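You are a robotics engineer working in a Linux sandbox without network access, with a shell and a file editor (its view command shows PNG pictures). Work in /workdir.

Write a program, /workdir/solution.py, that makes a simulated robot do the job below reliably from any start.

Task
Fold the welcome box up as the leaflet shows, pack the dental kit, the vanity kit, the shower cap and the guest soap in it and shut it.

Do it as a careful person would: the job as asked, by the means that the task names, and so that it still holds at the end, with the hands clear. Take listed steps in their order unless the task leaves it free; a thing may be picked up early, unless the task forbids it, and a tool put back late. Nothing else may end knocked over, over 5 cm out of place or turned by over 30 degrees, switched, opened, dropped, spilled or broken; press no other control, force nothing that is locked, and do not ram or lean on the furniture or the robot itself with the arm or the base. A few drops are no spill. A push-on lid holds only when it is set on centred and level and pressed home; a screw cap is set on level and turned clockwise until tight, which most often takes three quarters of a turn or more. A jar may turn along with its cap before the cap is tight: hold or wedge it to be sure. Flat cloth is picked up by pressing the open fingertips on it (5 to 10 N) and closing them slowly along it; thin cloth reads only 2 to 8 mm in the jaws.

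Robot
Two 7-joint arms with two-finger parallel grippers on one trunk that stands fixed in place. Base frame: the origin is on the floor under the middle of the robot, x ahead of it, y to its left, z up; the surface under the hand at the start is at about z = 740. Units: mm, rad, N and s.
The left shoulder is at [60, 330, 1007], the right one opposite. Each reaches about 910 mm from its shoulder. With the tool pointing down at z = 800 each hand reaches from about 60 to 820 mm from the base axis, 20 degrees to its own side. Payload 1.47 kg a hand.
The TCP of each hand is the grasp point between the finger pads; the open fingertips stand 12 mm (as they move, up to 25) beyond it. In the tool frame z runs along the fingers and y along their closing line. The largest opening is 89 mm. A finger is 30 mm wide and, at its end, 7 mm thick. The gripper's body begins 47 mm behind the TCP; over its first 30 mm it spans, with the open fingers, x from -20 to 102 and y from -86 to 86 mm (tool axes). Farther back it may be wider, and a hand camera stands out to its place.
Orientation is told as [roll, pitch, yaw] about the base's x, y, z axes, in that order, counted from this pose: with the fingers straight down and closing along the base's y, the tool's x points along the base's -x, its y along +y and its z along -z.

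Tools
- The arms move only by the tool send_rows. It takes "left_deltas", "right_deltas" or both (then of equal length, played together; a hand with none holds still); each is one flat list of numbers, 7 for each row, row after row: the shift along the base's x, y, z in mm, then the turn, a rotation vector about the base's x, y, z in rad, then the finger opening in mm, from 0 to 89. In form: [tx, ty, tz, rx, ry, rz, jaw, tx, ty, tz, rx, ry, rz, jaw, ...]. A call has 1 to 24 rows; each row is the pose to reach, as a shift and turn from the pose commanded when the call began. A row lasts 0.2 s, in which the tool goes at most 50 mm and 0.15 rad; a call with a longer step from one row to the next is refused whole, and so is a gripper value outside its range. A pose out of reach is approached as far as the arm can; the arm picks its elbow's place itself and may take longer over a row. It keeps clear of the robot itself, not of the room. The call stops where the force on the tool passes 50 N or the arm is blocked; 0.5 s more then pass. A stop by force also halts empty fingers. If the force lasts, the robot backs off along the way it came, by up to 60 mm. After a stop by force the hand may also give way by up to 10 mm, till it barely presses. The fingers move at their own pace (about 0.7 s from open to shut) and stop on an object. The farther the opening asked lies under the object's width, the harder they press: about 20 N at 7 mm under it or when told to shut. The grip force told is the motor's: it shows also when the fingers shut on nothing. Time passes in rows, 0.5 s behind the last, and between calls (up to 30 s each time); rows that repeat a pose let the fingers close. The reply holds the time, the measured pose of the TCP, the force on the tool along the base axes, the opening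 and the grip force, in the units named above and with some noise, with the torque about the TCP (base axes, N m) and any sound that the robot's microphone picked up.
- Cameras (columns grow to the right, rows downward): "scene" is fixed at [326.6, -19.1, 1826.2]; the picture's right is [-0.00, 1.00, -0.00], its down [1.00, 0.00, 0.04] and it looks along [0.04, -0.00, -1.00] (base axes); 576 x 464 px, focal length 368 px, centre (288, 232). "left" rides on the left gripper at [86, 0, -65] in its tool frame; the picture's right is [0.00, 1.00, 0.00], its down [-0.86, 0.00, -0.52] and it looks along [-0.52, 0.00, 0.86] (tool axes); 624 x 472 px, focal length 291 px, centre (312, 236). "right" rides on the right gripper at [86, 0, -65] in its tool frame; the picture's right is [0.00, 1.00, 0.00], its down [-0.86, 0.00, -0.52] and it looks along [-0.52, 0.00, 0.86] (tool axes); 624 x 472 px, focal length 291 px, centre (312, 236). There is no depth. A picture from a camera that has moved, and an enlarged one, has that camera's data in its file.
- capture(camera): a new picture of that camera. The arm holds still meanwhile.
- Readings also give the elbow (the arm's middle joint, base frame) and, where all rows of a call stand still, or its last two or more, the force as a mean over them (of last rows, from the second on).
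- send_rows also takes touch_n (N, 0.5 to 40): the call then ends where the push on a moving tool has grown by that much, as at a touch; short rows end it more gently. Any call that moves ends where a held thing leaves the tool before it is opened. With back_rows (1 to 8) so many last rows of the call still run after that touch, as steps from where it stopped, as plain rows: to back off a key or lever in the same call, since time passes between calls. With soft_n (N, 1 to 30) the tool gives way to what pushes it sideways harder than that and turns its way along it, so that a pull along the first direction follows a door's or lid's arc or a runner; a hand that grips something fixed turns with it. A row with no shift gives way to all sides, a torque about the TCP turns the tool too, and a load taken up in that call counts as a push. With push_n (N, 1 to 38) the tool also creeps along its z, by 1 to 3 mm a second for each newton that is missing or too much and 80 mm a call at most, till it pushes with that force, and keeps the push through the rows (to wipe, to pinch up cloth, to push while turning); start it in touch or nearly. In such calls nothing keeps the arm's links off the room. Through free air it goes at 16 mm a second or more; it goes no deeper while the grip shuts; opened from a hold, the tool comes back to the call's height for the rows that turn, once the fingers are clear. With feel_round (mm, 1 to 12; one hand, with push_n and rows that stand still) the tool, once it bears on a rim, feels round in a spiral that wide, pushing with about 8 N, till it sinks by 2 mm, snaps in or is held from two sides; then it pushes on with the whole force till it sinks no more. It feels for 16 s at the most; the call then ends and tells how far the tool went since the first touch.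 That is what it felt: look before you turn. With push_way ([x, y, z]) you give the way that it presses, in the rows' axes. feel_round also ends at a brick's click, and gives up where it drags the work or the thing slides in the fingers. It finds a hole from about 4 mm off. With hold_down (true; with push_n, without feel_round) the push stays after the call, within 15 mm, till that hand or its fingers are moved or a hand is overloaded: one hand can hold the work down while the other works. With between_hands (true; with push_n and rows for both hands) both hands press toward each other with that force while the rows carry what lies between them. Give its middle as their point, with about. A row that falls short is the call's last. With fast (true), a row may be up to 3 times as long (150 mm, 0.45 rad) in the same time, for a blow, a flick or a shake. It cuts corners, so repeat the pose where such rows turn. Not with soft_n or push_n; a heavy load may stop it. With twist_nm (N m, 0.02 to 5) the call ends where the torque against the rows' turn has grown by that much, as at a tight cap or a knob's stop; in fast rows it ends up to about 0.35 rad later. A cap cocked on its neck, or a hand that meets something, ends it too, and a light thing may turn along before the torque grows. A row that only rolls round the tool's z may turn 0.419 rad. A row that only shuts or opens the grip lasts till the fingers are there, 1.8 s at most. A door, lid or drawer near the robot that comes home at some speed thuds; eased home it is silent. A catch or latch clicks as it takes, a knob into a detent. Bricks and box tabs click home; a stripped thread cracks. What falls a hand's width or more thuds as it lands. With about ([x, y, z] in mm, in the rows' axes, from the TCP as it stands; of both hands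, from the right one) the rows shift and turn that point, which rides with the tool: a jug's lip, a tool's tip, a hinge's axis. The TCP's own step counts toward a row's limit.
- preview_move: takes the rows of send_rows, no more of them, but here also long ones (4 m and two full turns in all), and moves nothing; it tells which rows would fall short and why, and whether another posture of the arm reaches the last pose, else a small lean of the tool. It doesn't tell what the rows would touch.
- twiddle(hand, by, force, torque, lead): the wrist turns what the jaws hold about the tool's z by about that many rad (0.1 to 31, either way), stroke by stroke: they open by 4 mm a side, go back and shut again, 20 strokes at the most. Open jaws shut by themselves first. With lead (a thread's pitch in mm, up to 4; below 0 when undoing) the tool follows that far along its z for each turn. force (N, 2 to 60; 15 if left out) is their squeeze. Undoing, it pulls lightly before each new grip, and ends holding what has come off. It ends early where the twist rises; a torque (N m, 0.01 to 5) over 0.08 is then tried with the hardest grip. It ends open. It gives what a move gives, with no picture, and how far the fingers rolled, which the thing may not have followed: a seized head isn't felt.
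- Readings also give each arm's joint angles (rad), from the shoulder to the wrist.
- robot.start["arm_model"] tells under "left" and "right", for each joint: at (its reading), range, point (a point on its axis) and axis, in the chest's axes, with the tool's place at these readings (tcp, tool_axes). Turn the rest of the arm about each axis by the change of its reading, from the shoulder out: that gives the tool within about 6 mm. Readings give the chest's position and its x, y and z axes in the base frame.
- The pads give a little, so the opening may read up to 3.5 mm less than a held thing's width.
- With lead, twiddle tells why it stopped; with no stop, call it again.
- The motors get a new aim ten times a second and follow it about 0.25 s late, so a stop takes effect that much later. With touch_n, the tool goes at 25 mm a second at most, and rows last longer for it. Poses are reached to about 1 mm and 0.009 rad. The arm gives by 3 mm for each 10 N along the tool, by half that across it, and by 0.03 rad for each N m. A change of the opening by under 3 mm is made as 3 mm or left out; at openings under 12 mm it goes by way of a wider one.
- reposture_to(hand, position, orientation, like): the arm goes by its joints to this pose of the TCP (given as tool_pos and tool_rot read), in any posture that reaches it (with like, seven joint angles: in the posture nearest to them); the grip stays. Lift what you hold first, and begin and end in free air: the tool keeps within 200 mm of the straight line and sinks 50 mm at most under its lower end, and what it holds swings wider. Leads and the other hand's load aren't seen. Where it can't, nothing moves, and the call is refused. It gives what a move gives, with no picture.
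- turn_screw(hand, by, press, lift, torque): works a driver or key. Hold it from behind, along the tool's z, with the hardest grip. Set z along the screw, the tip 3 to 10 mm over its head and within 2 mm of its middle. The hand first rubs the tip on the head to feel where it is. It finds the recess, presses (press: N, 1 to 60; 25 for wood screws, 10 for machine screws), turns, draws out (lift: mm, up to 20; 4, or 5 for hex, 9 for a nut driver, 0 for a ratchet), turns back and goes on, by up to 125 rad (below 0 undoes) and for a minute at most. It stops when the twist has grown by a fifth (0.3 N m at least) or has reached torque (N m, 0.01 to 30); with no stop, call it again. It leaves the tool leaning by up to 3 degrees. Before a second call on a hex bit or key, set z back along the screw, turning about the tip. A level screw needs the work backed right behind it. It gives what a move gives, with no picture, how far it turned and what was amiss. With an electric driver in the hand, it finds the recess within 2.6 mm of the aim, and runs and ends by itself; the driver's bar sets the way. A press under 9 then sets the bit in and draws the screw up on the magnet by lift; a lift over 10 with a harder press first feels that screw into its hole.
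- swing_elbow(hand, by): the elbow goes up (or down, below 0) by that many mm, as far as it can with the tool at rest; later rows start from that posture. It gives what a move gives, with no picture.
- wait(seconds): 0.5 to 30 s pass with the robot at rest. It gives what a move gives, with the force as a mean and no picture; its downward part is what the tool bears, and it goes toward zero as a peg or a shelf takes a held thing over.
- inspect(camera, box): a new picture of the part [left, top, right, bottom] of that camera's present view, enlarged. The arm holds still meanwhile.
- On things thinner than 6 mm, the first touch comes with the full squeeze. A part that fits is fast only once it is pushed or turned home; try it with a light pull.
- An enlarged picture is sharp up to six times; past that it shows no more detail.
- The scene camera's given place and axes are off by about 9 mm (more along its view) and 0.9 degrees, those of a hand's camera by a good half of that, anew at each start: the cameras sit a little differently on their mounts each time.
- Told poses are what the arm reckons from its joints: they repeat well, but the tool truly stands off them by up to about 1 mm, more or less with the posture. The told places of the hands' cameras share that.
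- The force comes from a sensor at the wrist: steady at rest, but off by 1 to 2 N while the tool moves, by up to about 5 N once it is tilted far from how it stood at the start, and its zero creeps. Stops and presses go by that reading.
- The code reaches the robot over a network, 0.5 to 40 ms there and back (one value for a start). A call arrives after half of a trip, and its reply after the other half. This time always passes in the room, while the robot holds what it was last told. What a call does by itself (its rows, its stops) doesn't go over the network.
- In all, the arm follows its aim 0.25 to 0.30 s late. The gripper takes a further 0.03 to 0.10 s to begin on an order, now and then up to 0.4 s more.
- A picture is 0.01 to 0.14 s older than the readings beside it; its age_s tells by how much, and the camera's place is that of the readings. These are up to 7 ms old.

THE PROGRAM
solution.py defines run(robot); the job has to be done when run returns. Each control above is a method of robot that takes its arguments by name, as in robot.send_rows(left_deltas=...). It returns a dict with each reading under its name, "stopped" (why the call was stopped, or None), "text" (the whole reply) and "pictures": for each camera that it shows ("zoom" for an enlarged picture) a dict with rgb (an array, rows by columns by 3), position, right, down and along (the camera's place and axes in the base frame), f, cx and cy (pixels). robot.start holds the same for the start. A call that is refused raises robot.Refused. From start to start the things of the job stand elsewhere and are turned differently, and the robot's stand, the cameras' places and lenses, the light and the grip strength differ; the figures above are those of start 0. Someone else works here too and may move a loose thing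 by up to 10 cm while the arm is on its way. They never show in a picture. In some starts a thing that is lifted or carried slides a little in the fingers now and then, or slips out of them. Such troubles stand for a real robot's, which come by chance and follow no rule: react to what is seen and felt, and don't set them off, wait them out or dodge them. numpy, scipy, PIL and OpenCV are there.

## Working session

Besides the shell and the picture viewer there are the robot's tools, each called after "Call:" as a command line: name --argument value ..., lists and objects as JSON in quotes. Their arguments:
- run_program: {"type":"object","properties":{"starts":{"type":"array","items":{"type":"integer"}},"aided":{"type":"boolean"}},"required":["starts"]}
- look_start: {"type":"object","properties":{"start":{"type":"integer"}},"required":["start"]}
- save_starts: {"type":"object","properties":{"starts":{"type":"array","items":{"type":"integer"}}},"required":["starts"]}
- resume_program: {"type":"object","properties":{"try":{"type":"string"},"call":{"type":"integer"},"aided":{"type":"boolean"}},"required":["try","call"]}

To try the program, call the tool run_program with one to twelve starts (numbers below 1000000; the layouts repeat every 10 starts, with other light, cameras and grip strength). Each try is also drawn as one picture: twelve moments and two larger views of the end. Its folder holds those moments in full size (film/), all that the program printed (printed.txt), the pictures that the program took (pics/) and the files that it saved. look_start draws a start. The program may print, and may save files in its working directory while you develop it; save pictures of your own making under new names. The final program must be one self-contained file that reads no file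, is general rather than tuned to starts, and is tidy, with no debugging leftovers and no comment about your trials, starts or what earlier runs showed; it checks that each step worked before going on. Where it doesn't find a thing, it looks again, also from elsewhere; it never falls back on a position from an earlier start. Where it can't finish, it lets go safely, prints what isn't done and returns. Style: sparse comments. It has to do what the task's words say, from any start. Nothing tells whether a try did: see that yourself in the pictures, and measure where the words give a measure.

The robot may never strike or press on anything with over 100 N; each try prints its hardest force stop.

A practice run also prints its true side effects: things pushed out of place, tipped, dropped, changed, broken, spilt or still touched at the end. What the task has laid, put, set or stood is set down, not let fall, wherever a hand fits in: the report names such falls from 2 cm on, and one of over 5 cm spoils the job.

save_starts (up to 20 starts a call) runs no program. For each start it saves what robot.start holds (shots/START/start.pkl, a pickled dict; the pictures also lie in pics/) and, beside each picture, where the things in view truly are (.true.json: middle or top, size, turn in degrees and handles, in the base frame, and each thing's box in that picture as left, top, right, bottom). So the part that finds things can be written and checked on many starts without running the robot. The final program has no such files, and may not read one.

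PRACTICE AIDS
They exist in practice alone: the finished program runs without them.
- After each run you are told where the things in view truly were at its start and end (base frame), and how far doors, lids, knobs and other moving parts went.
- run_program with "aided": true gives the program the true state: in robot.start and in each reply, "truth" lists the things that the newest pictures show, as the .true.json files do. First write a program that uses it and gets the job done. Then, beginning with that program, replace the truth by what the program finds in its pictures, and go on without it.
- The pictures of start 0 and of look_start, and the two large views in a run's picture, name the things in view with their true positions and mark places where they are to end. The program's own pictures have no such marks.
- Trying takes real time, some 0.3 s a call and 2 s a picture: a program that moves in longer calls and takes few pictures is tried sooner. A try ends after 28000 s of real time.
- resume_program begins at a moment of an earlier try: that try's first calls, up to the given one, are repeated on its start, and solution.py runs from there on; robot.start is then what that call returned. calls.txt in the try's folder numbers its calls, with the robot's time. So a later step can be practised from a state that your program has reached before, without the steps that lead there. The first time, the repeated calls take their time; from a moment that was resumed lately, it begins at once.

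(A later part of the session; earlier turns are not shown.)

```bash
cd /workdir && cat src/b_vision.py && cat src/z_debug.py && cat lg.sh && cat kin.py
```

```text
# ---------------------------------------------------------------- vision

def sample(image, uv):
    uv = (uv - 0.5).astype(np.float32)
    return cv2.remap(image, uv[..., 0], uv[..., 1], cv2.INTER_LINEAR)


def fill(shape, polygons):
    mask = np.zeros(shape, np.uint8)
    for p in polygons:
        cv2.fillPoly(mask, [np.round((np.clip(p, -3000, 3000) - 0.5) * 16).astype(np.int32)], 1, shift=4)
    return mask


class View:
    """A picture, with the camera's mounting error taken from the shared table of mounts."""

    def __init__(self, picture, camera, mounts):
        self.camera, self.mounts = camera, mounts
        self.rgb = np.asarray(picture['rgb'], np.float32)
        self.shape = self.rgb.shape[:2]
        self.told = Frame(vec(*picture['position']),
                          np.stack([picture[k] for k in ('right', 'down', 'along')], 1))
        self.f, self.centre = picture['f'], vec(picture['cx'], picture['cy'])
        self.hidden = np.zeros(self.shape, np.uint8)
        r, g, b = cv2.split(cv2.GaussianBlur(self.rgb, (0, 0), 0.8))
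        self.teal = (g + b) / 2 - r
        self.is_card = ((np.minimum(g, b) - r) / (r + g + b + 25) > 0.085).astype(np.uint8)

    def mount(self, state):
        return [(state or {}).get((self.camera, i), self.mounts[self.camera, i]) for i in range(8)]

    def frame(self, state=None):
        m = self.mount(state)
        return Frame(self.told.point(*m[:3]), self.told.R @ rot(m[3:6]))

    def project(self, points, state=None):
        p = self.frame(state).local(points)
        p = p[..., :2] / np.maximum(p[..., 2:], 5)
        zoom, bulge = self.mount(state)[6:]
        radius = np.minimum((p ** 2).sum(-1, keepdims=True), 2)
        return self.centre + self.f * p * (1 + (zoom + bulge * radius) / 100)

    def silhouette(self, faces, state=None):
        return fill(self.shape, [self.project(face, state) for face in faces])

    def hide(self, solids):
        ahead = [s for s in solids if self.frame().local(s)[:, 2].min() > 5]
        self.hidden |= fill(self.shape, [cv2.convexHull(self.project(s).astype(np.float32))[:, 0]
                                         for s in ahead])

    def tints(self):
        """Log red/green, blue/green and brightness, each against the bare table."""
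        uv = self.project(table_grid(380, 800, -500, 500, 10))
        colours = sample(self.rgb, uv)[sample(1 - self.hidden, uv) > 0]
        total = colours.sum(1)
        grey = (np.abs(colours - total[:, None] / 3).max(1) < 0.06 * total) & (total > 150)
        table = np.median(colours[grey], 0) if grey.any() else vec(125, 117, 107)
        r, g, b = cv2.split(np.log((cv2.GaussianBlur(self.rgb, (0, 0), 0.8) + 4) / (table + 4)))
        return r - g, b - g, g


def rim_weights(faces, spacing=5):
    """Points along all edges, as weights of the corners, and each edge's two ends."""
    rows, ends, first = [], [], 0
    total = sum(len(face) for face in faces)
    for face in faces:
        for i in range(len(face)):
            j = (i + 1) % len(face)
            n = int(np.linalg.norm(face[i] - face[j]) / spacing)
            for t in (np.arange(n) + 0.5) / max(n, 1):
                rows.append(np.zeros(total))
                rows[-1][[first + i, first + j]] = 1 - t, t
                ends.append((first + i, first + j))
        first += len(face)
    return np.array(rows), np.array(ends)


def match_outline(view, image, faces, state, reach, contrast):
    """Where the image steps down across the model's outline, searched within reach mm."""
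    W, ends = rim_weights(faces)
    corners = np.vstack(faces)
    depth = view.frame(state).local(W @ corners)[:, 2]
    uv, at = view.project(W @ corners, state), view.project(corners, state)
    normal = (at[ends[:, 1]] - at[ends[:, 0]])[:, ::-1] * (1, -1)
    normal /= np.linalg.norm(normal, axis=1, keepdims=True) + 1e-9
    mask = view.silhouette(faces, state).astype(np.float32)
    probe = sample(mask, uv[:, None] + normal[:, None] * vec(-5, -2.5, 2.5, 5)[:, None]) > 0.5
    normal[probe[:, 2]] *= -1
    keep = (probe[:, 0] == probe[:, 1]) & (probe[:, 1] != probe[:, 2]) & (probe[:, 2] == probe[:, 3])
    keep &= (depth > 30) & (uv > 6).all(1) & (uv < vec(*view.shape[::-1]) - 6).all(1)
    keep &= sample(view.hidden, uv[:, None])[:, 0] == 0
    if not keep.any():
        return None
    W, uv, normal, scale = W[keep], uv[keep], normal[keep], depth[keep] / view.f
    span = np.clip(reach / scale, 3, 50)
    steps = np.arange(-int(span.max()) - 3, int(span.max()) + 4.0)
    profile = sample(image, uv[:, None] + normal[:, None] * steps[:, None])
    drop = (profile[:, :-4] + profile[:, 1:-3] - profile[:, 3:-1] - profile[:, 4:]) / 2
    steps = steps[2:-2]
    near = np.abs(steps) <= span[:, None]
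    peak = np.zeros_like(near)
    peak[:, 1:-1] = (drop[:, 1:-1] >= drop[:, :-2]) & (drop[:, 1:-1] > drop[:, 2:])
    score = np.where(near & peak, drop * (1 - 0.5 * np.abs(steps) / span[:, None]), 0)
    k, row = np.clip(score.argmax(1), 1, len(steps) - 2), np.arange(len(uv))
    a, b, c = drop[row, k - 1], drop[row, k], drop[row, k + 1]
    found = (score.max(1) > 0) & (b > contrast)
    shift = steps[k] + np.clip(0.5 * (a - c) / np.minimum(a - 2 * b + c, -1e-6), -1, 1)
    return W, uv, normal, scale, shift * scale, found


def fit_outline(pictures, faces_of, state, free, reaches=(14, 8, 5, 3, 2.5)):
    """Adjust the free entries of state (name: spread) to outlines in (view, image, contrast).

    Returns the new state and the share of the visible outline that agrees with it.
    """
    names, prior, state = list(free), dict(state), dict(state)
    spread = vec(*free.values())
    share = 0
    for reach in reaches:
        A, b, total = [], [], 0
        for view, image, contrast in pictures:
            eye = view.frame(state).origin
            match = match_outline(view, image, faces_of(state, eye), state, reach, contrast)
            if match is None:
                continue
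            W, uv, normal, scale, shift, found = match
            total += len(found)
            J = np.zeros((len(uv), len(names)))
            for i, name in enumerate(names):
                if not isinstance(name, tuple) or name[0] == view.camera:
                    moved = {**state, name: state[name] + 0.05}
                    d = view.project(W @ np.vstack(faces_of(moved, eye)), moved) - uv
                    J[:, i] = (d * normal).sum(1) * scale / 0.05
            A.append(J[found])
            b.append(shift[found])
        if sum(map(len, b)) < 8:
            return prior, 0.0
        A, b = np.vstack(A), np.concatenate(b)
        pull = vec(*[prior[n] - state[n] for n in names])
        step = np.zeros(len(names))
        for width in reach * vec(0.8, 0.6, 0.4, 0.3, 0.3):
            w = 0.3 / (1 + ((b - A @ step) / width) ** 2) ** 2
            step = np.linalg.solve((A.T * w) @ A + np.diag(spread ** -2), (A.T * w) @ b + pull / spread ** 2)
        state.update({n: state[n] + d for n, d in zip(names, step)})
        share = np.sum(np.abs(b - A @ step) < 1.5) / total
    return state, share


def fit_box(views, state, free, **options):
    return fit_outline([(v, v.teal, 12) for v in views], box_faces, state, free, **options)


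def table_grid(x0, x1, y0, y1, step, z=TABLE):
    x, y = np.meshgrid(np.arange(x0, x1, step), np.arange(y0, y1, step), indexing='ij')
    return np.stack([x, y, np.full(x.shape, z)], -1)


def search_box(view, state, yaws):
    """Coarse place of the box, folded as in state, anywhere on the table."""
    step = 5
    uv = view.project(table_grid(50, 1050, -650, 650, step))
    seen = sample(1 - view.hidden, uv) * (2.0 * sample(view.is_card, uv) - 1)
    best = -np.inf, state
    for yaw in yaws:
        guess = {**state, 'yaw': yaw}
        x0, y0 = state['x'] - 320, state['y'] - 320
        mask = view.silhouette(box_faces(guess, view.frame().origin))
        body = sample(mask, view.project(table_grid(x0, x0 + 640, y0, y0 + 640, step)))
        pattern = 2.0 * body - cv2.dilate(body, np.ones((9, 9), np.uint8))
        score = cv2.filter2D(seen.astype(np.float32), -1, pattern, borderType=cv2.BORDER_CONSTANT)
        i, j = np.unravel_index(score.argmax(), score.shape)
        if score[i, j] > best[0]:
            best = score[i, j], {**guess, 'x': 50.0 + i * step, 'y': -650.0 + j * step}
    return best[1]


def mismatch(views, state):
    """Area, in mm^2, over which the model's silhouette and the card in the pictures differ."""
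    area = 0
    for view in views:
        eye = view.frame().origin
        wrong = (view.silhouette(box_faces(state, eye)) ^ view.is_card) & (1 - view.hidden)
        area += cv2.countNonZero(wrong) * (np.linalg.norm(eye - frame_of(state).origin) / view.f) ** 2
    return area


def find_edge(views, box):
    """The table's near edge as (x at y = 0, slope), from views that look back at the robot."""
    xs, slopes = np.arange(220, 470.0), np.arange(-0.12, 0.121, 0.005)
    total = np.zeros((len(slopes), len(xs)))
    for view in views:
        card = view.silhouette(box_faces(box, view.frame().origin))
        clear = 1 - cv2.dilate(view.hidden | card, np.ones((9, 9), np.uint8))
        image = np.log(cv2.GaussianBlur(view.rgb, (0, 0), 1) + 10)
        for i, slope in enumerate(slopes):
            grid = table_grid(xs[0] - 2, xs[-1] + 3, -480, 480, 1)[:, ::8]
            grid[..., 0] += slope * grid[..., 1]
            uv = view.project(grid)
            colour, seen = sample(image, uv), sample(clear, uv)
            step = colour[4:] - colour[:-4]
            step = np.abs(step.mean(2)) + 2 * np.abs(step[..., 0] - step[..., 1])
            seen = seen[4:] * seen[:-4]
            strength = (np.tanh(step / 0.15) * seen).sum(1) / np.maximum(seen.sum(1), 15)
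            total[i] += np.log(strength + 0.08)
    i, j = np.unravel_index(total.argmax(), total.shape)
    return xs[j], slopes[i], np.exp(total[i, j] / len(views)) - 0.08


TINTS = {'vanity kit': (-0.2, -0.2), 'shower cap': (0.31, 0.08), 'guest soap': (0.17, -0.65)}


def item_likeness(view, name):
    """An image that steps down by about one at the item's outline."""
    red, blue, light = view.tints()
    if name not in TINTS:
        return cv2.morphologyEx(2.5 * light, cv2.MORPH_CLOSE, np.ones((5, 5), np.uint8)).astype(np.float32)
    tint = (red + 1j * blue) / complex(*TINTS[name])
    like = np.clip(np.abs(tint) * 1.6 - 0.3, 0, 1) * np.clip(2 - np.abs(np.angle(tint)) / 0.28, 0, 1)
    return (like * (light > -1.3)).astype(np.float32)


def edge_flux(image, visible):
    """Sums, over any patch, to the length of its outline along which the image drops sharply."""
    slope = np.array(np.gradient(cv2.GaussianBlur(image, (0, 0), 0.7)))
    slope *= visible / np.hypot(np.hypot(*slope), 0.15)
    return -np.gradient(slope[0], axis=0) - np.gradient(slope[1], axis=1)


def fit_item(view, like, name, item, free, reaches):
    return fit_outline([(view, like, 0.25)], lambda s, eye: item_faces(name, s, name not in TINTS), item, free, reaches)


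def find_item(view, name, region, z=0.0):
    """Pose of an item lying at height z within (x0, x1, y0, y1), or None.

    The tinted items are told by their colour, the white one by its edges.
    """
    length, width, height = ITEMS[name]
    like = item_likeness(view, name)
    step, rim = 3, 96
    x0, x1, y0, y1 = region
    uv = view.project(table_grid(x0 - rim, x1 + rim, y0 - rim, y1 + rim, step, TABLE + z + height))
    seen, visible = sample(like, uv), sample(1 - view.hidden, uv)
    seen = seen * visible if name in TINTS else edge_flux(seen, cv2.erode(visible, None, iterations=2))
    offsets = table_grid(-rim, rim + 1, -rim, rim + 1, step, 0)
    best = 0.55, None
    for yaw in np.arange(0, 180, 600 / length):
        outside = (np.abs(offsets @ rot((0, 0, yaw)))[..., :2] - (length / 2, width / 2)).max(-1)
        body, band = np.clip(0.5 - outside / step, 0, 1), (outside > 3) & (outside < 15)
        pattern = body / body.sum() - band / band.sum() if name in TINTS else body * step / (2 * (length + width))
        score = cv2.filter2D(seen, -1, pattern)[rim // step:-rim // step, rim // step:-rim // step]
        i, j = np.unravel_index(score.argmax(), score.shape)
        if score[i, j] > best[0]:
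            best = score[i, j], {'x': x0 + i * step, 'y': y0 + j * step, 'yaw': yaw, 'z': z}
    if best[1] is None:
        return None
    item, share = fit_item(view, like, name, best[1], {'x': 10, 'y': 10, 'yaw': 15}, (10, 7, 4, 3))
    return {**item, 'share': share, 'score': best[0]}


# ======== DEV ONLY ========
import pickle, traceback
RESUME = None
TRIES = 1
STOP_AFTER = None
SHORT = {'front':'front wall','top':'wall top','inner':'inner wall','back':'back wall','flap':'lid flap','left wing':'left lid wing','right wing':'right lid wing'}
PIV={'left side':(-96,0),'right side':(96,0),'front wall':(0,-69.5),'back wall':(0,69.5),'welcome box':(0,0)}
LOG=open('log.txt','w'); JL=open('joints.txt','w'); NC=[0]; TR={}; LAST={}
def log(*a): print(*a,file=LOG); LOG.flush()
def ab(k): return ''.join(w[0] for w in k.split()).upper() if ' ' in k else k[:3]
def true_angles(t): return {k:t[SHORT.get(k,k)]['now'] for k in FLAT if SHORT.get(k,k) in t}
def true_pose(t):
    ks=[k for k in PIV if k in t]
    if len(ks)<2: return None
    A=np.array([PIV[k] for k in ks],float);W=np.array([t[k].get('pivot',t[k]['centre'])[:2] for k in ks]); a=A-A.mean(0); w=W-W.mean(0)
    yaw=np.degrees(np.arctan2((a[:,0]*w[:,1]-a[:,1]*w[:,0]).sum(),(a*w).sum()))
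    return (*(W.mean(0)-rot((0,0,yaw))[:2,:2]@A.mean(0)),yaw)
_call=Arms.call
def call(self,control,**kw):
    r=_call(self,control,**kw); NC[0]+=1
    t={x['name'].replace('welcome box ',''):x for x in r.get('truth',[])}; TR.update(t)
    who=[f.name for f in traceback.extract_stack() if f.name not in('call','send','move','go','travel','run','attempt','<module>','<lambda>','wrapper','dev_run','_run_code','_run_module_as_main')][-2:]
    o=f"{NC[0]} {self.reply['clock']:.1f} {control[:4]} {'/'.join(who)}"
    for h in SIGN:
        if h+'_deltas' in kw: o+=f" |{h[0]} {np.round(r[h+'_tool_pos']).astype(int).tolist()} F={np.round(r[h+'_contact_force'],1).tolist()} w={r[h+'_gripper_width']}"+(f" g={r[h+'_gripper_force']}" if r[h+'_gripper_force']>2 else '')
    if control in('send_rows','wait'):
        A={k:round(v) for k,v in true_angles(t).items()}; o+=' '+' '.join(f'{ab(k)}={v}' for k,v in A.items() if abs(v-LAST.get(k,0))>=2)
        LAST.update({k:v for k,v in A.items() if abs(v-LAST.get(k,0))>=2})
    for k in r:
        if 'reach' in k or 'heard' in k: o+=f' NOTE {k[:5]} {r[k]}'
    if r.get('stopped'): o+=' STOP '+r['stopped'][:110]
    log(o)
    if control in('send_rows','reposture_to'): print(NC[0],who[-1],*[h[0]+str(np.round(r[h+'_joint angles'],1).tolist()) for h in SIGN if h+'_deltas' in kw or kw.get('hand')==h],file=JL); JL.flush()
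    return r
Arms.call=call
_obs=Job.observe; OBS=[]
def observe(self,*hands,folds=()):
    before=dict(self.box); TR.clear(); n0=NC[0]
    try: box=_obs(self,*hands,folds=folds)
    finally: OBS.append(dict(n0=n0,n1=NC[0],before=before,after=dict(self.box),folds=folds,truth=dict(TR),hands=hands,solids={h:self.arms.solids(h) for h in SIGN},mounts=dict(self.eyes.mounts))); pickle.dump(OBS,open('obs.pkl','wb'))
    p=true_pose(TR); A=true_angles(TR)
    log('   OBS',np.round([box['x'],box['y'],box['yaw']],1).tolist(),'err',p and np.round([box['x']-p[0],box['y']-p[1],wrap(box['yaw']-p[2])],1).tolist(),' '.join(f"{ab(k)}={box[k]:.0f}/{A.get(k,np.nan):.0f}" for k in FLAT if k in folds or abs(box[k]-A.get(k,box[k]))>6))
    return box
Job.observe=observe
_find=find_item
def find_item(view,name,region,z=0.0):
    f=_find(view,name,region,z); t=TR.get(name)
    log('   ITEM',name,view.camera,f and (np.round([f['x'],f['y'],f['yaw'],f['score'],f['share']],2).tolist(), t and np.round([f['x']-t['centre'][0],f['y']-t['centre'][1],wrap(f['yaw']-t['yaw'],180),t['tilt']],1).tolist()))
    return f
_off=Job.offset_in_hand
def offset_in_hand(self,hand,name):
    o=_off(self,hand,name); t=TR.get(name); P=self.arms.pose(hand)[0]
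    log('   INHAND',name,o.round(1).tolist(),t and ((vec(*t['centre'])-P+UP*(8+tip_length(ITEMS[name][1])-ITEMS[name][2]/2)).round(1).tolist(),t['tilt']))
    return o
Job.offset_in_hand=offset_in_hand
def run(robot):
    job=Job(robot); steps=job.steps(); first=0; SN={}
    if RESUME:
        first=RESUME['step']; NC[0]=RESUME['call']; job.box,job.items,job.edge,job.edge_slope,job.holder=RESUME['job']; job.eyes.mounts.update(RESUME['mounts'])
        job.arms.goal={h:(np.array(p),np.array(q),j) for h,(p,q,j) in RESUME['goal'].items()}; job.eyes.capture('scene')
    for i,(label,step,folds) in list(enumerate(steps))[first:]:
        pl=lambda d:d and {k:float(v) for k,v in d.items()}
        SN[i]=dict(step=i,call=NC[0],job=(pl(job.box),{k:pl(v) for k,v in job.items.items()},job.edge and float(job.edge),float(job.edge_slope),job.holder),mounts=pl(job.eyes.mounts),goal={h:(p.tolist(),q.tolist(),float(j)) for h,(p,q,j) in job.arms.goal.items()})
        pickle.dump(SN,open('snaps.pkl','wb')); log('=====',i,label,'call',NC[0])
        if not job.attempt(label,step,folds,TRIES): print('Not done:',label); break
        if STOP_AFTER==i: break
    job.eyes.capture('scene'); job.eyes.capture(RIGHT); job.eyes.capture(LEFT)
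    print('end',{ab(k):round(v) for k,v in true_angles(TR).items()})
    log('END',{ab(k):round(v) for k,v in true_angles(TR).items()},{n:(job.B.local(vec(*TR[n]['centre'])).round().tolist(),TR[n]['tilt']) for n in ITEMS if n in TR})
#!/bin/bash
# lg.sh RUN [from-line-regex] : compact log
d=$(ls -d /workdir/runs/$(printf %03d $1)_* | head -1); [ -n "$3" ] && d=/workdir/runs/$(printf %03d $1)_start$3
sed -n "/${2:-=====}/,\$p" $d/log.txt | grep -v ' capt \| insp ' | sed 's/ send / /; s/, /,/g; s/STOP stopped in row/STOP row/; s/: the force on the tool changed by as much.*/ touch/' | cut -c1-200
import pickle, numpy as np
from scipy.spatial.transform import Rotation as Rot
S=pickle.load(open('/workdir/shots/0/start.pkl','rb')); M=S['arm_model']; CH=np.array([0,0,1007.])
def rot(a,t):
    K=np.array([[0,-a[2],a[1]],[a[2],0,-a[0]],[-a[1],a[0],0]]); return np.eye(3)+np.sin(t)*K+(1-np.cos(t))*K@K
def fk(h,q):
    m=M[h]; R=np.eye(3); t=np.zeros(3); P=[];A=[]
    for i in range(7):
        a=np.array(m['axis'][i]); a/=np.linalg.norm(a); p=np.array(m['point'][i])
        P.append(R@p+t+CH); A.append(R@a)
        Ri=rot(a,q[i]-m['at'][i]); t=t+R@(p-Ri@p); R=R@Ri
    return R@np.array(m['tcp'])+t+CH, R@np.array(m['tool_axes']).T, np.array(P), np.array(A)
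def ik(h,p,Q,q0=None,it=150):
    m=M[h]; rg=np.array(m['range']); q=np.array(m['at'] if q0 is None else q0,float); mid=rg.mean(1); half=(rg[:,1]-rg[:,0])/2
    for k in range(it):
        x,R,P,A=fk(h,q); e=np.r_[(p-x)/300,Rot.from_matrix(Q@R.T).as_rotvec()]
        J=np.r_[np.cross(A,x-P).T/300,A.T]
        Ji=J.T@np.linalg.inv(J@J.T+1e-4*np.eye(6)); u=(q-mid)/half
        dq=Ji@e+(np.eye(7)-Ji@J)@(-0.3*u**7)*(k<it-30)
        n=np.abs(dq).max(); q=np.clip(q+dq*min(1,0.15/max(n,1e-9)),rg[:,0]+.02,rg[:,1]-.02)
        if n<1e-4: break
    x,R,P,A=fk(h,q)
    return q,np.linalg.norm(p-x),np.linalg.norm(Rot.from_matrix(Q@R.T).as_rotvec())
```

```bash
cd /workdir && ./lg.sh 53 '===== 11' 0 | head -70; sed -n '/^32[2-9] /,$p' runs/053_start0/joints.txt | head -40; ls runs | tail -20
```

```text
===== 11 shut the box call 322
   OBS [422.5,11.2,-90.1] err [-0.7,-0.8,-0.1] 
326 507.4 shut/tuck_lid |l [347,102,856] F=[0.2,1.4,0.5] w=31.9 
327 508.7 shut/tuck_lid |l [355,73,792] F=[0.1,0.6,0.5] w=31.9 
328 510.0 tuck_lid/grip |l [355,73,792] F=[0.3,0.0,0.6] w=6.7 g=19.6 
329 515.4 shut/tuck_lid |r [537,-66,899] F=[0.0,-0.4,-0.5] w=0.0 g=16.6 bac=77 lid=4
330 519.1 shut/tuck_lid |r [433,-66,909] F=[2.1,-1.4,1.5] w=42.9 g=2.1 lid=25 fla=82
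331 520.3 tuck_lid/grip |l [355,73,792] F=[0.0,0.5,0.4] w=19.7 
332 523.7 shut/tuck_lid |l [292,172,884] F=[-0.3,0.7,0.8] w=19.7 bac=90
333 527.5 shut/tuck_lid |r [376,-65,853] F=[-0.8,0.2,0.7] w=42.0 lid=62 fla=78
334 529.8 shut/tuck_lid |l [526,110,877] F=[-0.3,0.6,-0.4] w=0.0 g=16.9 lid=64 fla=72 NOTE left  row 8 (row 8: joint 1,6 at its end (1 is at the shoulder); short by 15.0 mm and 0.0 rad)
335 531.0 let_go/grip |r [377,-65,854] F=[-0.3,-0.2,0.2] w=58.0 fla=65
336 532.1 let_go |r [376,-146,853] F=[-0.6,-0.5,0.5] w=58.0 lid=62 fla=60
337 537.4 let_go/stand_back |r [439,-233,962] F=[-0.3,-0.1,0.1] w=88.7 bac=46 lid=32 fla=54
338 539.0 let_go/stand_back |r [454,-253,962] F=[-0.1,-0.1,0.3] w=88.7 
339 542.7 repo stand_back/unwind
340 543.9 let_go/grip |l [526,110,877] F=[-0.8,0.2,-0.7] w=15.9 bac=34
341 544.6 let_go |l [526,112,886] F=[-0.4,0.2,-0.6] w=15.9  NOTE left  row 1 (row 1: joint 1,6 at its end (1 is at the shoulder); short by 30.0 mm and 0.0 rad)
342 545.8 let_go/grip |l [526,112,886] F=[-0.4,0.2,-0.7] w=31.9 
343 546.5 let_go |l [525,112,896] F=[-0.7,0.2,-0.8] w=31.9  NOTE left  row 1 (row 1: joint 1,6 at its end (1 is at the shoulder); short by 30.0 mm and 0.0 rad)
   OBS [386.3,-21.4,-93.7] err [4.1,0.6,-0.1] bac=37/34 lid=29/31 fla=56/54
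   OBS [380.6,-20.9,-93.8] err [-1.6,1.1,-0.3] 
352 549.9 shut/tuck_lid |l [312,76,856] F=[-0.1,0.7,0.4] w=31.9 
353 551.1 shut/tuck_lid |l [318,46,792] F=[-0.7,0.6,0.5] w=31.9 
354 552.4 tuck_lid/grip |l [318,46,792] F=[-0.7,0.3,0.3] w=6.7 g=19.6 
355 557.9 shut/tuck_lid |r [491,-105,899] F=[0.0,-0.3,-0.2] w=0.0 g=14.0 bac=56 lid=34
356 561.6 shut/tuck_lid |r [386,-97,909] F=[-0.1,0.0,0.4] w=42.0 lid=48
357 562.8 tuck_lid/grip |l [318,46,792] F=[-0.4,1.2,0.7] w=19.7 
358 565.4 shut/tuck_lid |l [262,149,883] F=[-0.7,1.4,0.3] w=19.7 bac=74
359 569.2 shut/tuck_lid |r [331,-91,870] F=[7.9,-0.9,41.6] w=49.6 g=13.8 lid=52 fla=115 RS=92 RW=102 LW=103
360 571.5 shut/tuck_lid |l [491,82,877] F=[-0.4,0.5,-1.0] w=0.0 g=16.4 bac=77 RBE=103 NOTE left  row 8 (row 8: joint 1,6 at its end (1 is at the shoulder); short by 24.0 mm and 0.0 rad)
361 572.9 let_go/grip |r [330,-93,856] F=[0.6,1.1,4.1] w=67.9 g=2.5 fla=97
362 573.8 let_go |r [324,-171,854] F=[0.4,2.0,5.1] w=67.6 g=2.8 fla=99 LW=99
363 575.8 let_go/stand_back |r [325,-173,934] F=[-0.3,-0.1,-0.2] w=66.4 bac=55 lid=36 fla=64 RW=94 RBE=90 LW=95 STOP row 3 (right hand): the held thing left the tool; the commanded pose is now the mea
364 581.5 let_go/stand_back |r [406,-242,961] F=[-0.2,0.2,0.1] w=88.7 bac=39 lid=32 LS=92
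365 582.9 let_go/stand_back |r [420,-254,961] F=[-0.1,0.0,0.1] w=88.7 
366 586.4 repo stand_back/unwind
367 587.6 let_go/grip |l [491,81,877] F=[-0.6,0.2,-0.4] w=15.9 
368 589.1 let_go |l [491,83,896] F=[-0.4,0.4,-0.6] w=15.9  NOTE left  row 1 (row 1: joint 1,6 at its end (1 is at the shoulder); short by 21.0 mm and 0.0 rad)
369 590.3 let_go/grip |l [491,83,896] F=[-0.6,0.3,-0.9] w=31.9 
370 591.0 let_go |l [491,85,916] F=[-0.7,0.3,-0.7] w=31.9  NOTE left  row 1 (row 1: joint 1,6 at its end (1 is at the shoulder); short by 21.0 mm and 0.0 rad)
376 592.9 let_go/stand_back |r [420,-254,962] F=[-0.2,-0.3,-0.2] w=88.7 
377 594.1 let_go/grip |l [491,85,916] F=[-0.8,0.3,-0.7] w=48.1 
378 594.8 let_go |l [491,86,925] F=[-0.9,0.2,-0.2] w=48.1  NOTE left  row 1 (row 1: joint 1,6 at its end (1 is at the shoulder); short by 30.0 mm and 0.0 rad)
379 596.0 let_go/grip |l [491,86,925] F=[-0.9,0.0,-0.4] w=64.1 
380 596.7 let_go |l [491,88,934] F=[-0.7,0.2,-0.3] w=64.1  NOTE left  row 1 (row 1: joint 1,6 at its end (1 is at the shoulder); short by 30.0 mm and 0.0 rad)
END {'top': 89,'bac': 38,'lid': 32,'fla': 64,'RS': 92,'RW': 94,'RBE': 90,'LS': 92,'LW': 95,'LBE': 91} {'dental kit': ([113.0,-55.0,11.0],0),'vanity kit': ([117.0,-111.0,11.0],0),'shower cap': ([116.0,
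322 stand_back l[0.1, -0.2, -0.1, 2.3, 0.4, 1.1, 1.4]
326 tuck_lid l[0.4, -0.3, 0.1, 2.7, 0.8, 0.6, 1.5]
327 tuck_lid l[0.5, 0.0, 0.2, 2.6, 1.1, 0.4, 1.2]
328 grip l[0.5, 0.0, 0.2, 2.6, 1.1, 0.4, 1.2]
329 tuck_lid r[0.1, 0.6, -0.1, 2.1, 1.6, 1.6, -1.1]
330 tuck_lid r[0.1, 0.3, -0.1, 2.4, 1.6, 1.6, -2.3]
331 grip l[0.5, 0.0, 0.2, 2.6, 1.1, 0.4, 1.2]
332 tuck_lid l[1.9, -1.0, -1.1, 2.6, 2.3, -0.9, -0.2]
333 tuck_lid r[-1.3, 1.4, 1.2, 2.6, 0.6, 0.4, -2.6]
334 tuck_lid l[3.1, -1.3, -1.7, 1.1, 1.9, -1.7, -0.5]
335 grip r[-1.3, 1.4, 1.2, 2.6, 0.6, 0.4, -2.6]
336 let_go r[-1.6, 1.2, 1.2, 2.6, 0.5, 0.7, -2.6]
337 stand_back r[-2.5, 0.3, 2.5, 2.4, 0.5, 1.0, 0.7]
338 stand_back r[-2.5, 0.3, 2.6, 2.3, 0.2, 1.0, 1.5]
339 unwind r[-0.0, -0.2, 0.0, 2.3, 0.4, 1.1, 1.4]
340 grip l[3.1, -1.3, -1.7, 1.1, 1.9, -1.6, -0.5]
341 let_go l[3.1, -1.3, -1.7, 1.1, 1.9, -1.7, -0.5]
342 grip l[3.1, -1.3, -1.7, 1.1, 1.9, -1.7, -0.5]
343 let_go l[3.1, -1.2, -1.7, 1.1, 2.0, -1.6, -0.6]
352 tuck_lid l[2.4, -1.0, -1.4, 2.4, 2.1, -0.8, -0.0]
353 tuck_lid l[2.6, -0.9, -1.6, 2.4, 2.0, -0.6, 0.1]
354 grip l[2.6, -0.9, -1.6, 2.4, 2.0, -0.6, 0.1]
355 tuck_lid r[-0.2, 0.4, 0.2, 2.3, 1.6, 1.5, -1.1]
356 tuck_lid r[-0.2, 0.2, 0.2, 2.6, 1.6, 1.5, -2.4]
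357 grip l[2.6, -0.9, -1.6, 2.4, 2.0, -0.6, 0.1]
358 tuck_lid l[2.2, -1.3, -1.1, 2.7, 2.1, -1.1, 0.1]
359 tuck_lid r[-1.6, 1.4, 1.2, 2.9, 0.5, 0.4, -2.6]
360 tuck_lid l[3.1, -1.3, -1.6, 1.3, 1.9, -1.7, -0.4]
361 grip r[-1.6, 1.4, 1.2, 2.8, 0.5, 0.4, -2.6]
362 let_go r[-1.8, 1.2, 1.1, 2.8, 0.4, 0.7, -2.6]
363 stand_back r[-2.2, 1.7, 1.2, 2.9, -0.4, 0.8, -1.7]
364 stand_back r[-2.3, 0.6, 2.4, 2.5, 0.2, 1.0, 1.1]
365 stand_back r[-2.5, 0.4, 2.6, 2.5, 0.1, 1.0, 1.6]
366 unwind r[-0.0, -0.3, 0.0, 2.4, 0.4, 1.1, 1.4]
367 grip l[3.1, -1.3, -1.6, 1.3, 1.9, -1.7, -0.4]
368 let_go l[3.1, -1.2, -1.6, 1.3, 2.0, -1.6, -0.4]
369 grip l[3.1, -1.2, -1.6, 1.3, 2.0, -1.6, -0.4]
370 let_go l[3.1, -1.2, -1.6, 1.2, 2.0, -1.7, -0.5]
376 stand_back r[-0.0, -0.3, 0.0, 2.4, 0.4, 1.1, 1.4]
377 grip l[3.1, -1.2, -1.6, 1.2, 2.0, -1.7, -0.5]
045_start1
046_start0
046_start2
046_start3
046_start5
047_start2
048_start0
048_start2
048_start5
049_start0
050_start4
050_start6
050_start7
050_start8
050_start9
051_start7
052_start7
053_start0
053_start5
053_start8
```

```bash
cd /workdir && ./lg.sh 53 '===== 11' 8 | head -50; tail -32 runs/053_start8/joints.txt; diff <(sed -n '/def tuck_lid/,/def shut/p' tmp/src_052/e_job.py) <(sed -n '/def tuck_lid/,/def shut/p' src/e_job.py)
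```

```text
===== 11 shut the box call 278
   OBS [493.9,18.1,-84.9] err [-0.1,-0.5,0.3] RBE=96/90
282 465.7 shut/tuck_lid |l [410,103,856] F=[0.9,-0.4,-0.3] w=32.1 
283 466.9 shut/tuck_lid |l [422,74,792] F=[0.3,-0.4,-0.2] w=32.1 
284 468.4 tuck_lid/grip |l [422,74,792] F=[0.5,-0.3,-0.2] w=6.9 g=26.2 
285 473.9 shut/tuck_lid |r [669,-43,872] F=[1.8,0.2,-1.5] w=0.0 g=21.4 lid=2
286 475.1 shut/tuck_lid |r [616,-47,899] F=[2.2,0.1,-1.5] w=0.0 g=21.2 lid=4
287 478.2 shut/tuck_lid |r [511,-56,910] F=[3.5,1.6,0.5] w=42.9 lid=25 fla=81
288 479.4 tuck_lid/grip |l [421,74,792] F=[-0.1,-0.2,-0.8] w=19.5 
289 482.7 shut/tuck_lid |l [350,166,884] F=[0.9,-0.3,0.5] w=19.5 bac=90
290 485.5 shut/tuck_lid |r [455,-60,854] F=[1.2,0.8,-0.8] w=42.9 lid=62 fla=78
291 488.8 shut/tuck_lid |l [578,36,790] F=[1.4,0.4,-0.6] w=0.0 g=21.0 lid=64 fla=74
292 489.8 shut/tuck_lid |r [453,-61,848] F=[1.1,-0.3,-0.8] w=38.7 bac=87 lid=70 fla=79
293 490.8 shut/tuck_lid |r [454,-62,842] F=[-0.3,0.0,-0.5] w=33.3 lid=73 fla=99
294 491.7 shut/tuck_lid |r [451,-62,833] F=[-0.2,0.0,-0.8] w=33.3 lid=76
295 492.7 shut/tuck_lid |r [450,-63,828] F=[-0.1,-0.6,-0.5] w=30.9 lid=78
296 494.3 shut/tuck_lid |r [444,-61,830] F=[2.1,1.1,-1.0] w=48.9 lid=82 fla=94
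297 495.8 shut/tuck_lid |r [452,-161,855] F=[1.3,0.7,-1.5] w=48.9 
298 497.0 shut/tuck_lid |l [591,37,875] F=[0.1,-0.1,-0.3] w=0.0 g=21.0 
299 499.1 shut |l [462,28,839] F=[0.6,-0.3,-0.2] w=0.0 g=21.1 
300 500.9 shut |l [463,29,818] F=[-0.1,-0.1,1.4] w=0.0 g=20.4 lid=94 fla=86
301 504.4 wait shut/wait 
302 506.5 shut |l [463,29,834] F=[0.2,-0.5,0.0] w=0.0 g=21.1 
303 511.9 shut/stand_back |r [511,-237,962] F=[1.8,0.3,-1.6] w=88.8 |l [524,254,962] F=[0.6,-0.3,-0.1] w=88.8 
304 513.5 shut/stand_back |r [524,-254,962] F=[1.5,0.4,-1.0] w=88.8 
305 516.1 repo stand_back/unwind
306 518.1 repo stand_back/unwind
   OBS [489.9,20.3,-82.3] err [-0.2,-1.4,-0.0] bac=86/88 lid=94/94 fla=88/nan
END {'fro': 90,'top': 89,'inn': 90,'bac': 88,'lid': 94,'fla': 86,'RS': 90,'RW': 92,'RFE': 90,'RBE': 90,'LS': 90,'LW': 93,'LBE': 90} {'dental kit': ([-2.0,40.0,11.0],0),'vanity kit': ([32.0,-14.0,11.0]
269 carry l[1.1, 0.3, -0.6, 2.1, 0.2, 0.8, 2.1]
271 carry l[1.1, 0.4, -0.5, 2.1, 0.3, 0.7, 2.0]
272 carry l[1.1, 0.4, -0.5, 2.1, 0.4, 0.6, 2.0]
273 grip l[1.1, 0.4, -0.5, 2.1, 0.4, 0.6, 2.0]
274 set_down l[1.1, 0.3, -0.6, 2.1, 0.2, 0.8, 2.1]
275 pack l[1.1, 0.2, -0.6, 2.1, 0.2, 0.9, 2.1]
277 stand_back l[0.8, -0.0, -0.8, 2.1, 0.4, 1.1, 1.4]
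278 unwind l[0.8, -0.0, -0.8, 2.1, 0.4, 1.1, 1.4]
282 tuck_lid l[1.0, -0.1, -0.6, 2.6, 0.7, 0.5, 1.6]
283 tuck_lid l[1.1, 0.2, -0.5, 2.5, 1.1, 0.5, 1.2]
284 grip l[1.1, 0.2, -0.5, 2.5, 1.1, 0.5, 1.2]
285 tuck_lid r[-0.0, 1.0, 0.2, 1.3, 1.4, 1.5, -0.8]
286 tuck_lid r[-0.1, 0.8, 0.2, 1.6, 1.5, 1.5, -0.9]
287 tuck_lid r[-0.1, 0.5, 0.2, 2.1, 1.5, 1.5, -2.2]
288 grip l[1.1, 0.2, -0.5, 2.5, 1.1, 0.5, 1.2]
289 tuck_lid l[2.4, 0.8, -2.1, 2.7, 1.2, 1.3, 1.1]
290 tuck_lid r[-0.1, 0.6, 0.2, 2.2, 1.5, 1.5, -3.0]
291 tuck_lid l[1.2, 1.0, -1.1, 1.5, 1.0, 1.3, 1.6]
292 tuck_lid r[-0.7, 0.8, 0.8, 2.2, 1.2, 1.1, -3.0]
293 tuck_lid r[-1.0, 1.1, 1.1, 2.3, 0.9, 0.8, -3.1]
294 tuck_lid r[-1.0, 1.3, 1.1, 2.3, 0.7, 0.7, -3.1]
295 tuck_lid r[-1.1, 1.3, 1.1, 2.3, 0.7, 0.7, -3.0]
296 tuck_lid r[-1.1, 1.3, 1.1, 2.3, 0.7, 0.7, -2.5]
297 tuck_lid r[-1.3, 1.2, 1.1, 2.3, 0.6, 0.9, -2.4]
298 tuck_lid l[1.2, 1.0, -1.1, 1.4, 0.9, 1.4, 1.7]
299 shut l[1.8, 0.7, -1.3, 2.1, 1.1, 1.0, 1.5]
300 shut l[1.8, 0.7, -1.3, 2.1, 1.1, 1.0, 1.5]
302 shut l[1.8, 0.7, -1.3, 2.1, 1.1, 1.0, 1.5]
303 stand_back r[-1.3, 0.0, 1.2, 2.1, 0.6, 1.2, 0.6] l[1.5, 0.3, -1.6, 2.1, 0.7, 1.2, 1.2]
304 stand_back r[-1.2, 0.0, 1.2, 2.1, 0.4, 1.1, 1.4]
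305 unwind l[0.1, 0.0, -0.1, 2.1, 0.4, 1.1, 1.4]
306 unwind r[-1.2, 0.0, 1.2, 2.1, 0.4, 1.1, 1.4]
0a1,35
>     def tuck_lid(self):
>         """The right hand brings the lid over and tucks the flap in; the left one keeps the box from sliding."""
>         arms, B, rest = self.arms, self.B, min(self.box['back'], 70)
> 
>         def wall(up=0, jaw=0, Y=-67.5, pitch=0):
>             return B.aim(LEFT, (52 + up * sin(25), Y, 30 + up * cos(25)), 90, 25, pitch, jaw)
> 
>         def behind(X, Y, Z):
>             return B.aim(LEFT, (X, Y + 12, Z), roll=90, pitch=-5)
> 
>         arms.travel({LEFT: wall(70, 32, -75)})
>         arms.go(LEFT, wall(0, 32, -75), moved(wall(), jaw=32))
>         require(4.5 < arms.grip(LEFT, 0) < 9, 'the front wall was not gripped')
> 
>         start = under_lid(B, rest - 7)
>         arms.go(RIGHT, moved(start, B.way(110, 0, 60)), moved(start, B.way(90, 0, 0)), start,
>                 *[under_lid(B, a) for a in np.linspace(rest + 3, 80, 5)])
>         arms.go(RIGHT, *[lid_cradle(B, *stage) for stage in
>                          ((82, 10), (86, 25), (90, 40), (98, 55), (106, 65), (112, 72), (117, 78))])
>         self.box.update(back=50, lid=30)
>         arms.grip(LEFT, 20)
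>         arms.go(LEFT, wall(0, 20, -67, 14), wall(35, 20, -78, 22), wall(45, 20, -110, 22),
>                 B.aim(LEFT, (150, -130, 120), 90, 25, jaw=20))
>         arms.go(RIGHT, *[lid_cradle(B, a, 78) for a in (127, 137, 145, 152)])
> 
>         arms.go(LEFT, behind(160, 90, 120), behind(10, 90, 100), behind(10, 85, 25), behind(10, 70.5, 25))
>         for stage in ((154, 92), (156, 110), (160, 112), (164, 112, 22)):
>             arms.go(RIGHT, lid_cradle(B, *stage), least=2)
>         arms.go(RIGHT, *[lid_cradle(B, a, flap, 22) for a, flap in ((165, 80), (166, 50), (168, 30))])
>         self.box.update(back=88, lid=88, flap=88)
>         free = moved(arms.goal[RIGHT], 25 * UP)
>         arms.go(RIGHT, free, moved(free, B.way(100, 0, 0)), least=2)
>         arms.go(LEFT, behind(10, 85, 25), behind(10, 85, 110))
> 
>     def shut(self):
```

```bash
cd /workdir && sed -n '/# -* shutting/,/# -* the whole/p' tmp/src_052/e_job.py; for s in 4 6 7 9; do echo start $s; grep -n 'shut\|close\|tuck' runs/050_start$s/joints.txt | cut -d: -f2- | head -24; done
```

```text
    # ------------------------------------------------------------ shutting

    def shut(self):
        arms = self.arms
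        self.observe(LEFT, RIGHT, folds=['back', 'flap'])
        B, rest = self.B, self.box['back']

        def wall(up=0, jaw=0):
            return B.aim(LEFT, (52 + up * sin(25), -67.5 - 8 * (jaw > 0), 30 + up * cos(25)), 90, 25, jaw=jaw)

        arms.travel({LEFT: wall(70, 32)})
        arms.go(LEFT, wall(0, 32), moved(wall(), jaw=32))
        require(4.5 < arms.grip(LEFT, 0) < 9, 'the front wall was not gripped')

        start = under_lid(B, rest - 7)
        arms.go(RIGHT, moved(start, B.way(110, 0, 60)), moved(start, B.way(90, 0, 0)), start,
                *[under_lid(B, a) for a in np.linspace(rest + 3, 80, 5)])
        arms.go(RIGHT, *[lid_cradle(B, *stage) for stage in
                         ((82, 10), (86, 25), (90, 40), (98, 55), (106, 65), (112, 72), (117, 78))])
        arms.go(LEFT, wall(0, 25), least=2)
        arms.go(LEFT, wall(45, 25), B.aim(LEFT, (150, -120, 120), 90, 25, jaw=25))
        arms.go(RIGHT, *[lid_cradle(B, a, 78) for a in (127, 137, 145, 152)])

        def behind(X, Y, Z):
            return B.aim(LEFT, (X, Y + 12, Z), roll=90, pitch=-5)

        def on_lid(Z):
            return B.aim(LEFT, (10, -30, Z), roll=90, lean=10)

        arms.go(LEFT, behind(160, 90, 120), behind(10, 90, 100), behind(10, 85, 25), behind(10, 70.5, 25))
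        for stage in ((154, 92), (156, 110), (160, 112), (164, 112, 22)):
            arms.go(RIGHT, lid_cradle(B, *stage), least=2)
        arms.go(RIGHT, *[lid_cradle(B, a, flap, 22) for a, flap in ((165, 80), (166, 50), (168, 30))])
        free = moved(arms.goal[RIGHT], 25 * UP)
        arms.go(RIGHT, free, moved(free, B.way(100, 0, 0)), least=2)
        arms.go(LEFT, behind(10, 85, 25), behind(10, 85, 110), on_lid(110), on_lid(75))
        arms.go(LEFT, on_lid(53), step=4, touch_n=8)
        arms.wait(3)
        arms.go(LEFT, on_lid(70), least=4)
        self.stand_back(LEFT, RIGHT)
        self.box.update({'back': 88, 'lid': 92, 'flap': 88, 'left wing': 90, 'right wing': 90})
        self.observe(LEFT, RIGHT, folds=['lid', 'flap'])
        require(self.box['back'] + self.box['lid'] > 175 and self.box['flap'] > 70, 'the lid did not stay shut')

    # ------------------------------------------------------------ the whole
start 4
342 shut l[0.8, -0.2, -0.2, 2.7, 0.7, 0.5, 1.6]
343 shut l[0.9, 0.1, -0.2, 2.6, 1.1, 0.4, 1.3]
345 shut r[0.2, 0.6, -0.3, 2.1, 1.7, 1.7, -1.1]
346 shut r[0.2, 0.3, -0.3, 2.4, 1.6, 1.7, -2.3]
347 shut l[0.9, 0.1, -0.2, 2.6, 1.1, 0.4, 1.3]
348 shut l[0.6, -0.6, -0.2, 2.9, 0.4, 0.7, 1.7]
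349 shut r[-1.3, 1.3, 1.2, 2.6, 0.7, 0.5, -2.7]
350 shut l[0.7, 0.6, -0.1, 1.8, 0.2, 0.9, 2.1]
351 shut r[-1.4, 1.3, 1.2, 2.6, 0.6, 0.5, -2.8]
352 shut r[-1.4, 1.5, 1.2, 2.6, 0.4, 0.4, -2.8]
353 shut r[-1.4, 1.5, 1.1, 2.6, 0.3, 0.4, -2.9]
354 shut r[-1.4, 1.5, 1.1, 2.6, 0.2, 0.4, -2.8]
355 shut r[-1.4, 1.5, 1.1, 2.7, 0.4, 0.4, -2.4]
356 shut r[-1.7, 1.3, 1.1, 2.6, 0.3, 0.8, -2.3]
357 shut l[0.8, 0.1, -0.1, 2.3, 0.2, 0.6, 2.1]
358 shut l[0.8, 0.2, -0.1, 2.3, 0.3, 0.5, 2.1]
360 shut l[0.8, 0.1, -0.1, 2.3, 0.3, 0.6, 2.1]
start 6
282 shut l[1.2, -0.1, -0.7, 2.5, 0.7, 0.6, 1.5]
283 shut l[1.2, 0.3, -0.6, 2.4, 1.1, 0.6, 1.2]
285 shut r[-0.1, 0.9, 0.2, 1.6, 1.5, 1.5, -0.9]
286 shut r[-0.2, 0.8, 0.2, 1.8, 1.5, 1.5, -0.9]
287 shut r[-0.2, 0.5, 0.2, 2.2, 1.5, 1.5, -2.2]
288 shut l[1.2, 0.2, -0.6, 2.4, 1.1, 0.5, 1.2]
289 shut l[1.0, -0.4, -0.6, 2.7, 0.3, 0.6, 1.7]
290 shut r[-0.2, 0.5, 0.2, 2.3, 1.5, 1.5, -3.0]
291 shut l[1.0, 0.8, -0.6, 1.5, 0.5, 1.1, 1.8]
292 shut r[-1.3, 1.5, 1.2, 2.4, 0.3, 0.5, -2.5]
293 shut r[-1.3, 1.6, 1.2, 2.4, 0.2, 0.5, -2.6]
294 shut r[-1.3, 1.6, 1.2, 2.4, 0.1, 0.5, -2.7]
295 shut r[-1.3, 1.6, 1.2, 2.4, 0.1, 0.5, -2.7]
296 shut r[-1.3, 1.5, 1.2, 2.4, 0.3, 0.5, -2.3]
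297 shut r[-1.5, 1.4, 1.2, 2.4, 0.3, 0.8, -2.2]
298 shut l[1.2, 0.3, -0.6, 2.1, 0.5, 0.7, 1.8]
299 shut l[1.2, 0.4, -0.6, 2.1, 0.6, 0.7, 1.8]
301 shut l[1.2, 0.3, -0.6, 2.1, 0.5, 0.7, 1.8]
start 7
270 shut l[0.5, -0.1, 0.0, 2.6, 0.8, 0.6, 1.5]
271 shut l[0.6, 0.1, 0.1, 2.5, 1.0, 0.4, 1.3]
273 shut r[-0.0, 0.7, 0.0, 1.8, 1.6, 1.6, -1.0]
274 shut r[-0.0, 0.4, 0.0, 2.2, 1.6, 1.6, -2.2]
275 shut l[0.6, 0.1, 0.1, 2.5, 1.0, 0.4, 1.3]
276 shut l[0.4, -0.4, -0.0, 2.8, 0.6, 0.7, 1.5]
277 shut r[-0.0, 0.5, 0.0, 2.4, 1.5, 1.6, -3.0]
278 shut l[0.5, 0.7, 0.0, 1.6, 0.0, 0.9, 2.1]
279 shut r[-1.0, 1.0, 1.0, 2.4, 1.1, 0.9, -3.0]
280 shut r[-1.2, 1.2, 1.1, 2.4, 0.8, 0.7, -3.1]
281 shut r[-1.2, 1.3, 1.1, 2.4, 0.6, 0.6, -3.1]
282 shut r[-1.2, 1.4, 1.1, 2.5, 0.6, 0.6, -3.0]
283 shut r[-1.2, 1.4, 1.1, 2.5, 0.6, 0.6, -2.5]
284 shut r[-1.5, 1.2, 1.1, 2.5, 0.5, 0.9, -2.4]
285 shut l[0.6, 0.2, 0.1, 2.2, 0.2, 0.6, 2.1]
286 shut l[0.6, 0.3, 0.1, 2.2, 0.2, 0.6, 2.1]
288 shut l[0.6, 0.2, 0.1, 2.2, 0.2, 0.6, 2.1]
start 9
262 shut l[1.0, -0.0, -0.5, 2.5, 0.7, 0.6, 1.5]
263 shut l[1.1, 0.2, -0.5, 2.4, 1.1, 0.5, 1.2]
265 shut r[-0.4, 0.8, 0.5, 1.7, 1.3, 1.3, -0.9]
266 shut r[-0.5, 0.6, 0.6, 2.2, 1.4, 1.3, -2.2]
267 shut l[1.1, 0.2, -0.5, 2.4, 1.1, 0.5, 1.2]
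268 shut l[0.9, -0.4, -0.5, 2.7, 0.4, 0.6, 1.7]
269 shut r[-0.5, 0.6, 0.5, 2.3, 1.4, 1.3, -3.0]
270 shut l[0.9, 0.8, -0.4, 1.5, 0.4, 1.0, 1.9]
271 shut r[-0.9, 0.9, 0.9, 2.3, 1.2, 1.0, -3.1]
272 shut r[-1.1, 1.2, 1.1, 2.3, 0.8, 0.7, -3.1]
273 shut r[-1.2, 1.3, 1.1, 2.4, 0.7, 0.7, -3.1]
274 shut r[-1.2, 1.3, 1.1, 2.4, 0.6, 0.6, -3.0]
275 shut r[-1.2, 1.3, 1.1, 2.4, 0.7, 0.6, -2.5]
276 shut r[-1.4, 1.2, 1.1, 2.4, 0.6, 0.9, -2.4]
277 shut l[1.1, 0.3, -0.5, 2.1, 0.4, 0.7, 1.9]
278 shut l[1.1, 0.4, -0.4, 2.1, 0.5, 0.6, 1.9]
280 shut l[1.1, 0.3, -0.5, 2.1, 0.4, 0.7, 1.9]
```

```bash
cd /workdir && ls runs/053_start8/film runs/053_start8 | head -40; python3 - <<'E'
import kin, numpy as np
print(np.round(kin.M['left']['range'],2))
print(np.round(kin.M['left']['point'],0))
E
```

```text
runs/053_start8:
calls.txt
film
film.png
joints.txt
log.txt
obs.pkl
pics
printed.txt
snaps.pkl
solution.py

runs/053_start8/film:
00_0s.png
01_23s.png
02_56s.png
03_86s.png
04_115s.png
05_144s.png
06_181s.png
07_228s.png
08_282s.png
09_374s.png
10_463s.png
11_519s.png
[[-3.05  3.05]
 [-2.02  2.06]
 [-3.05  3.05]
 [-0.05  3.16]
 [-3.05  3.05]
 [-1.66  3.11]
 [-3.05  3.05]]
[[ 60. 330.   0.]
 [ 60. 330.   0.]
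 [ 23. 361. 289.]
 [ 69. 337. 297.]
 [376. 173. 247.]
 [376. 173. 247.]
 [442. 136. 150.]]
```

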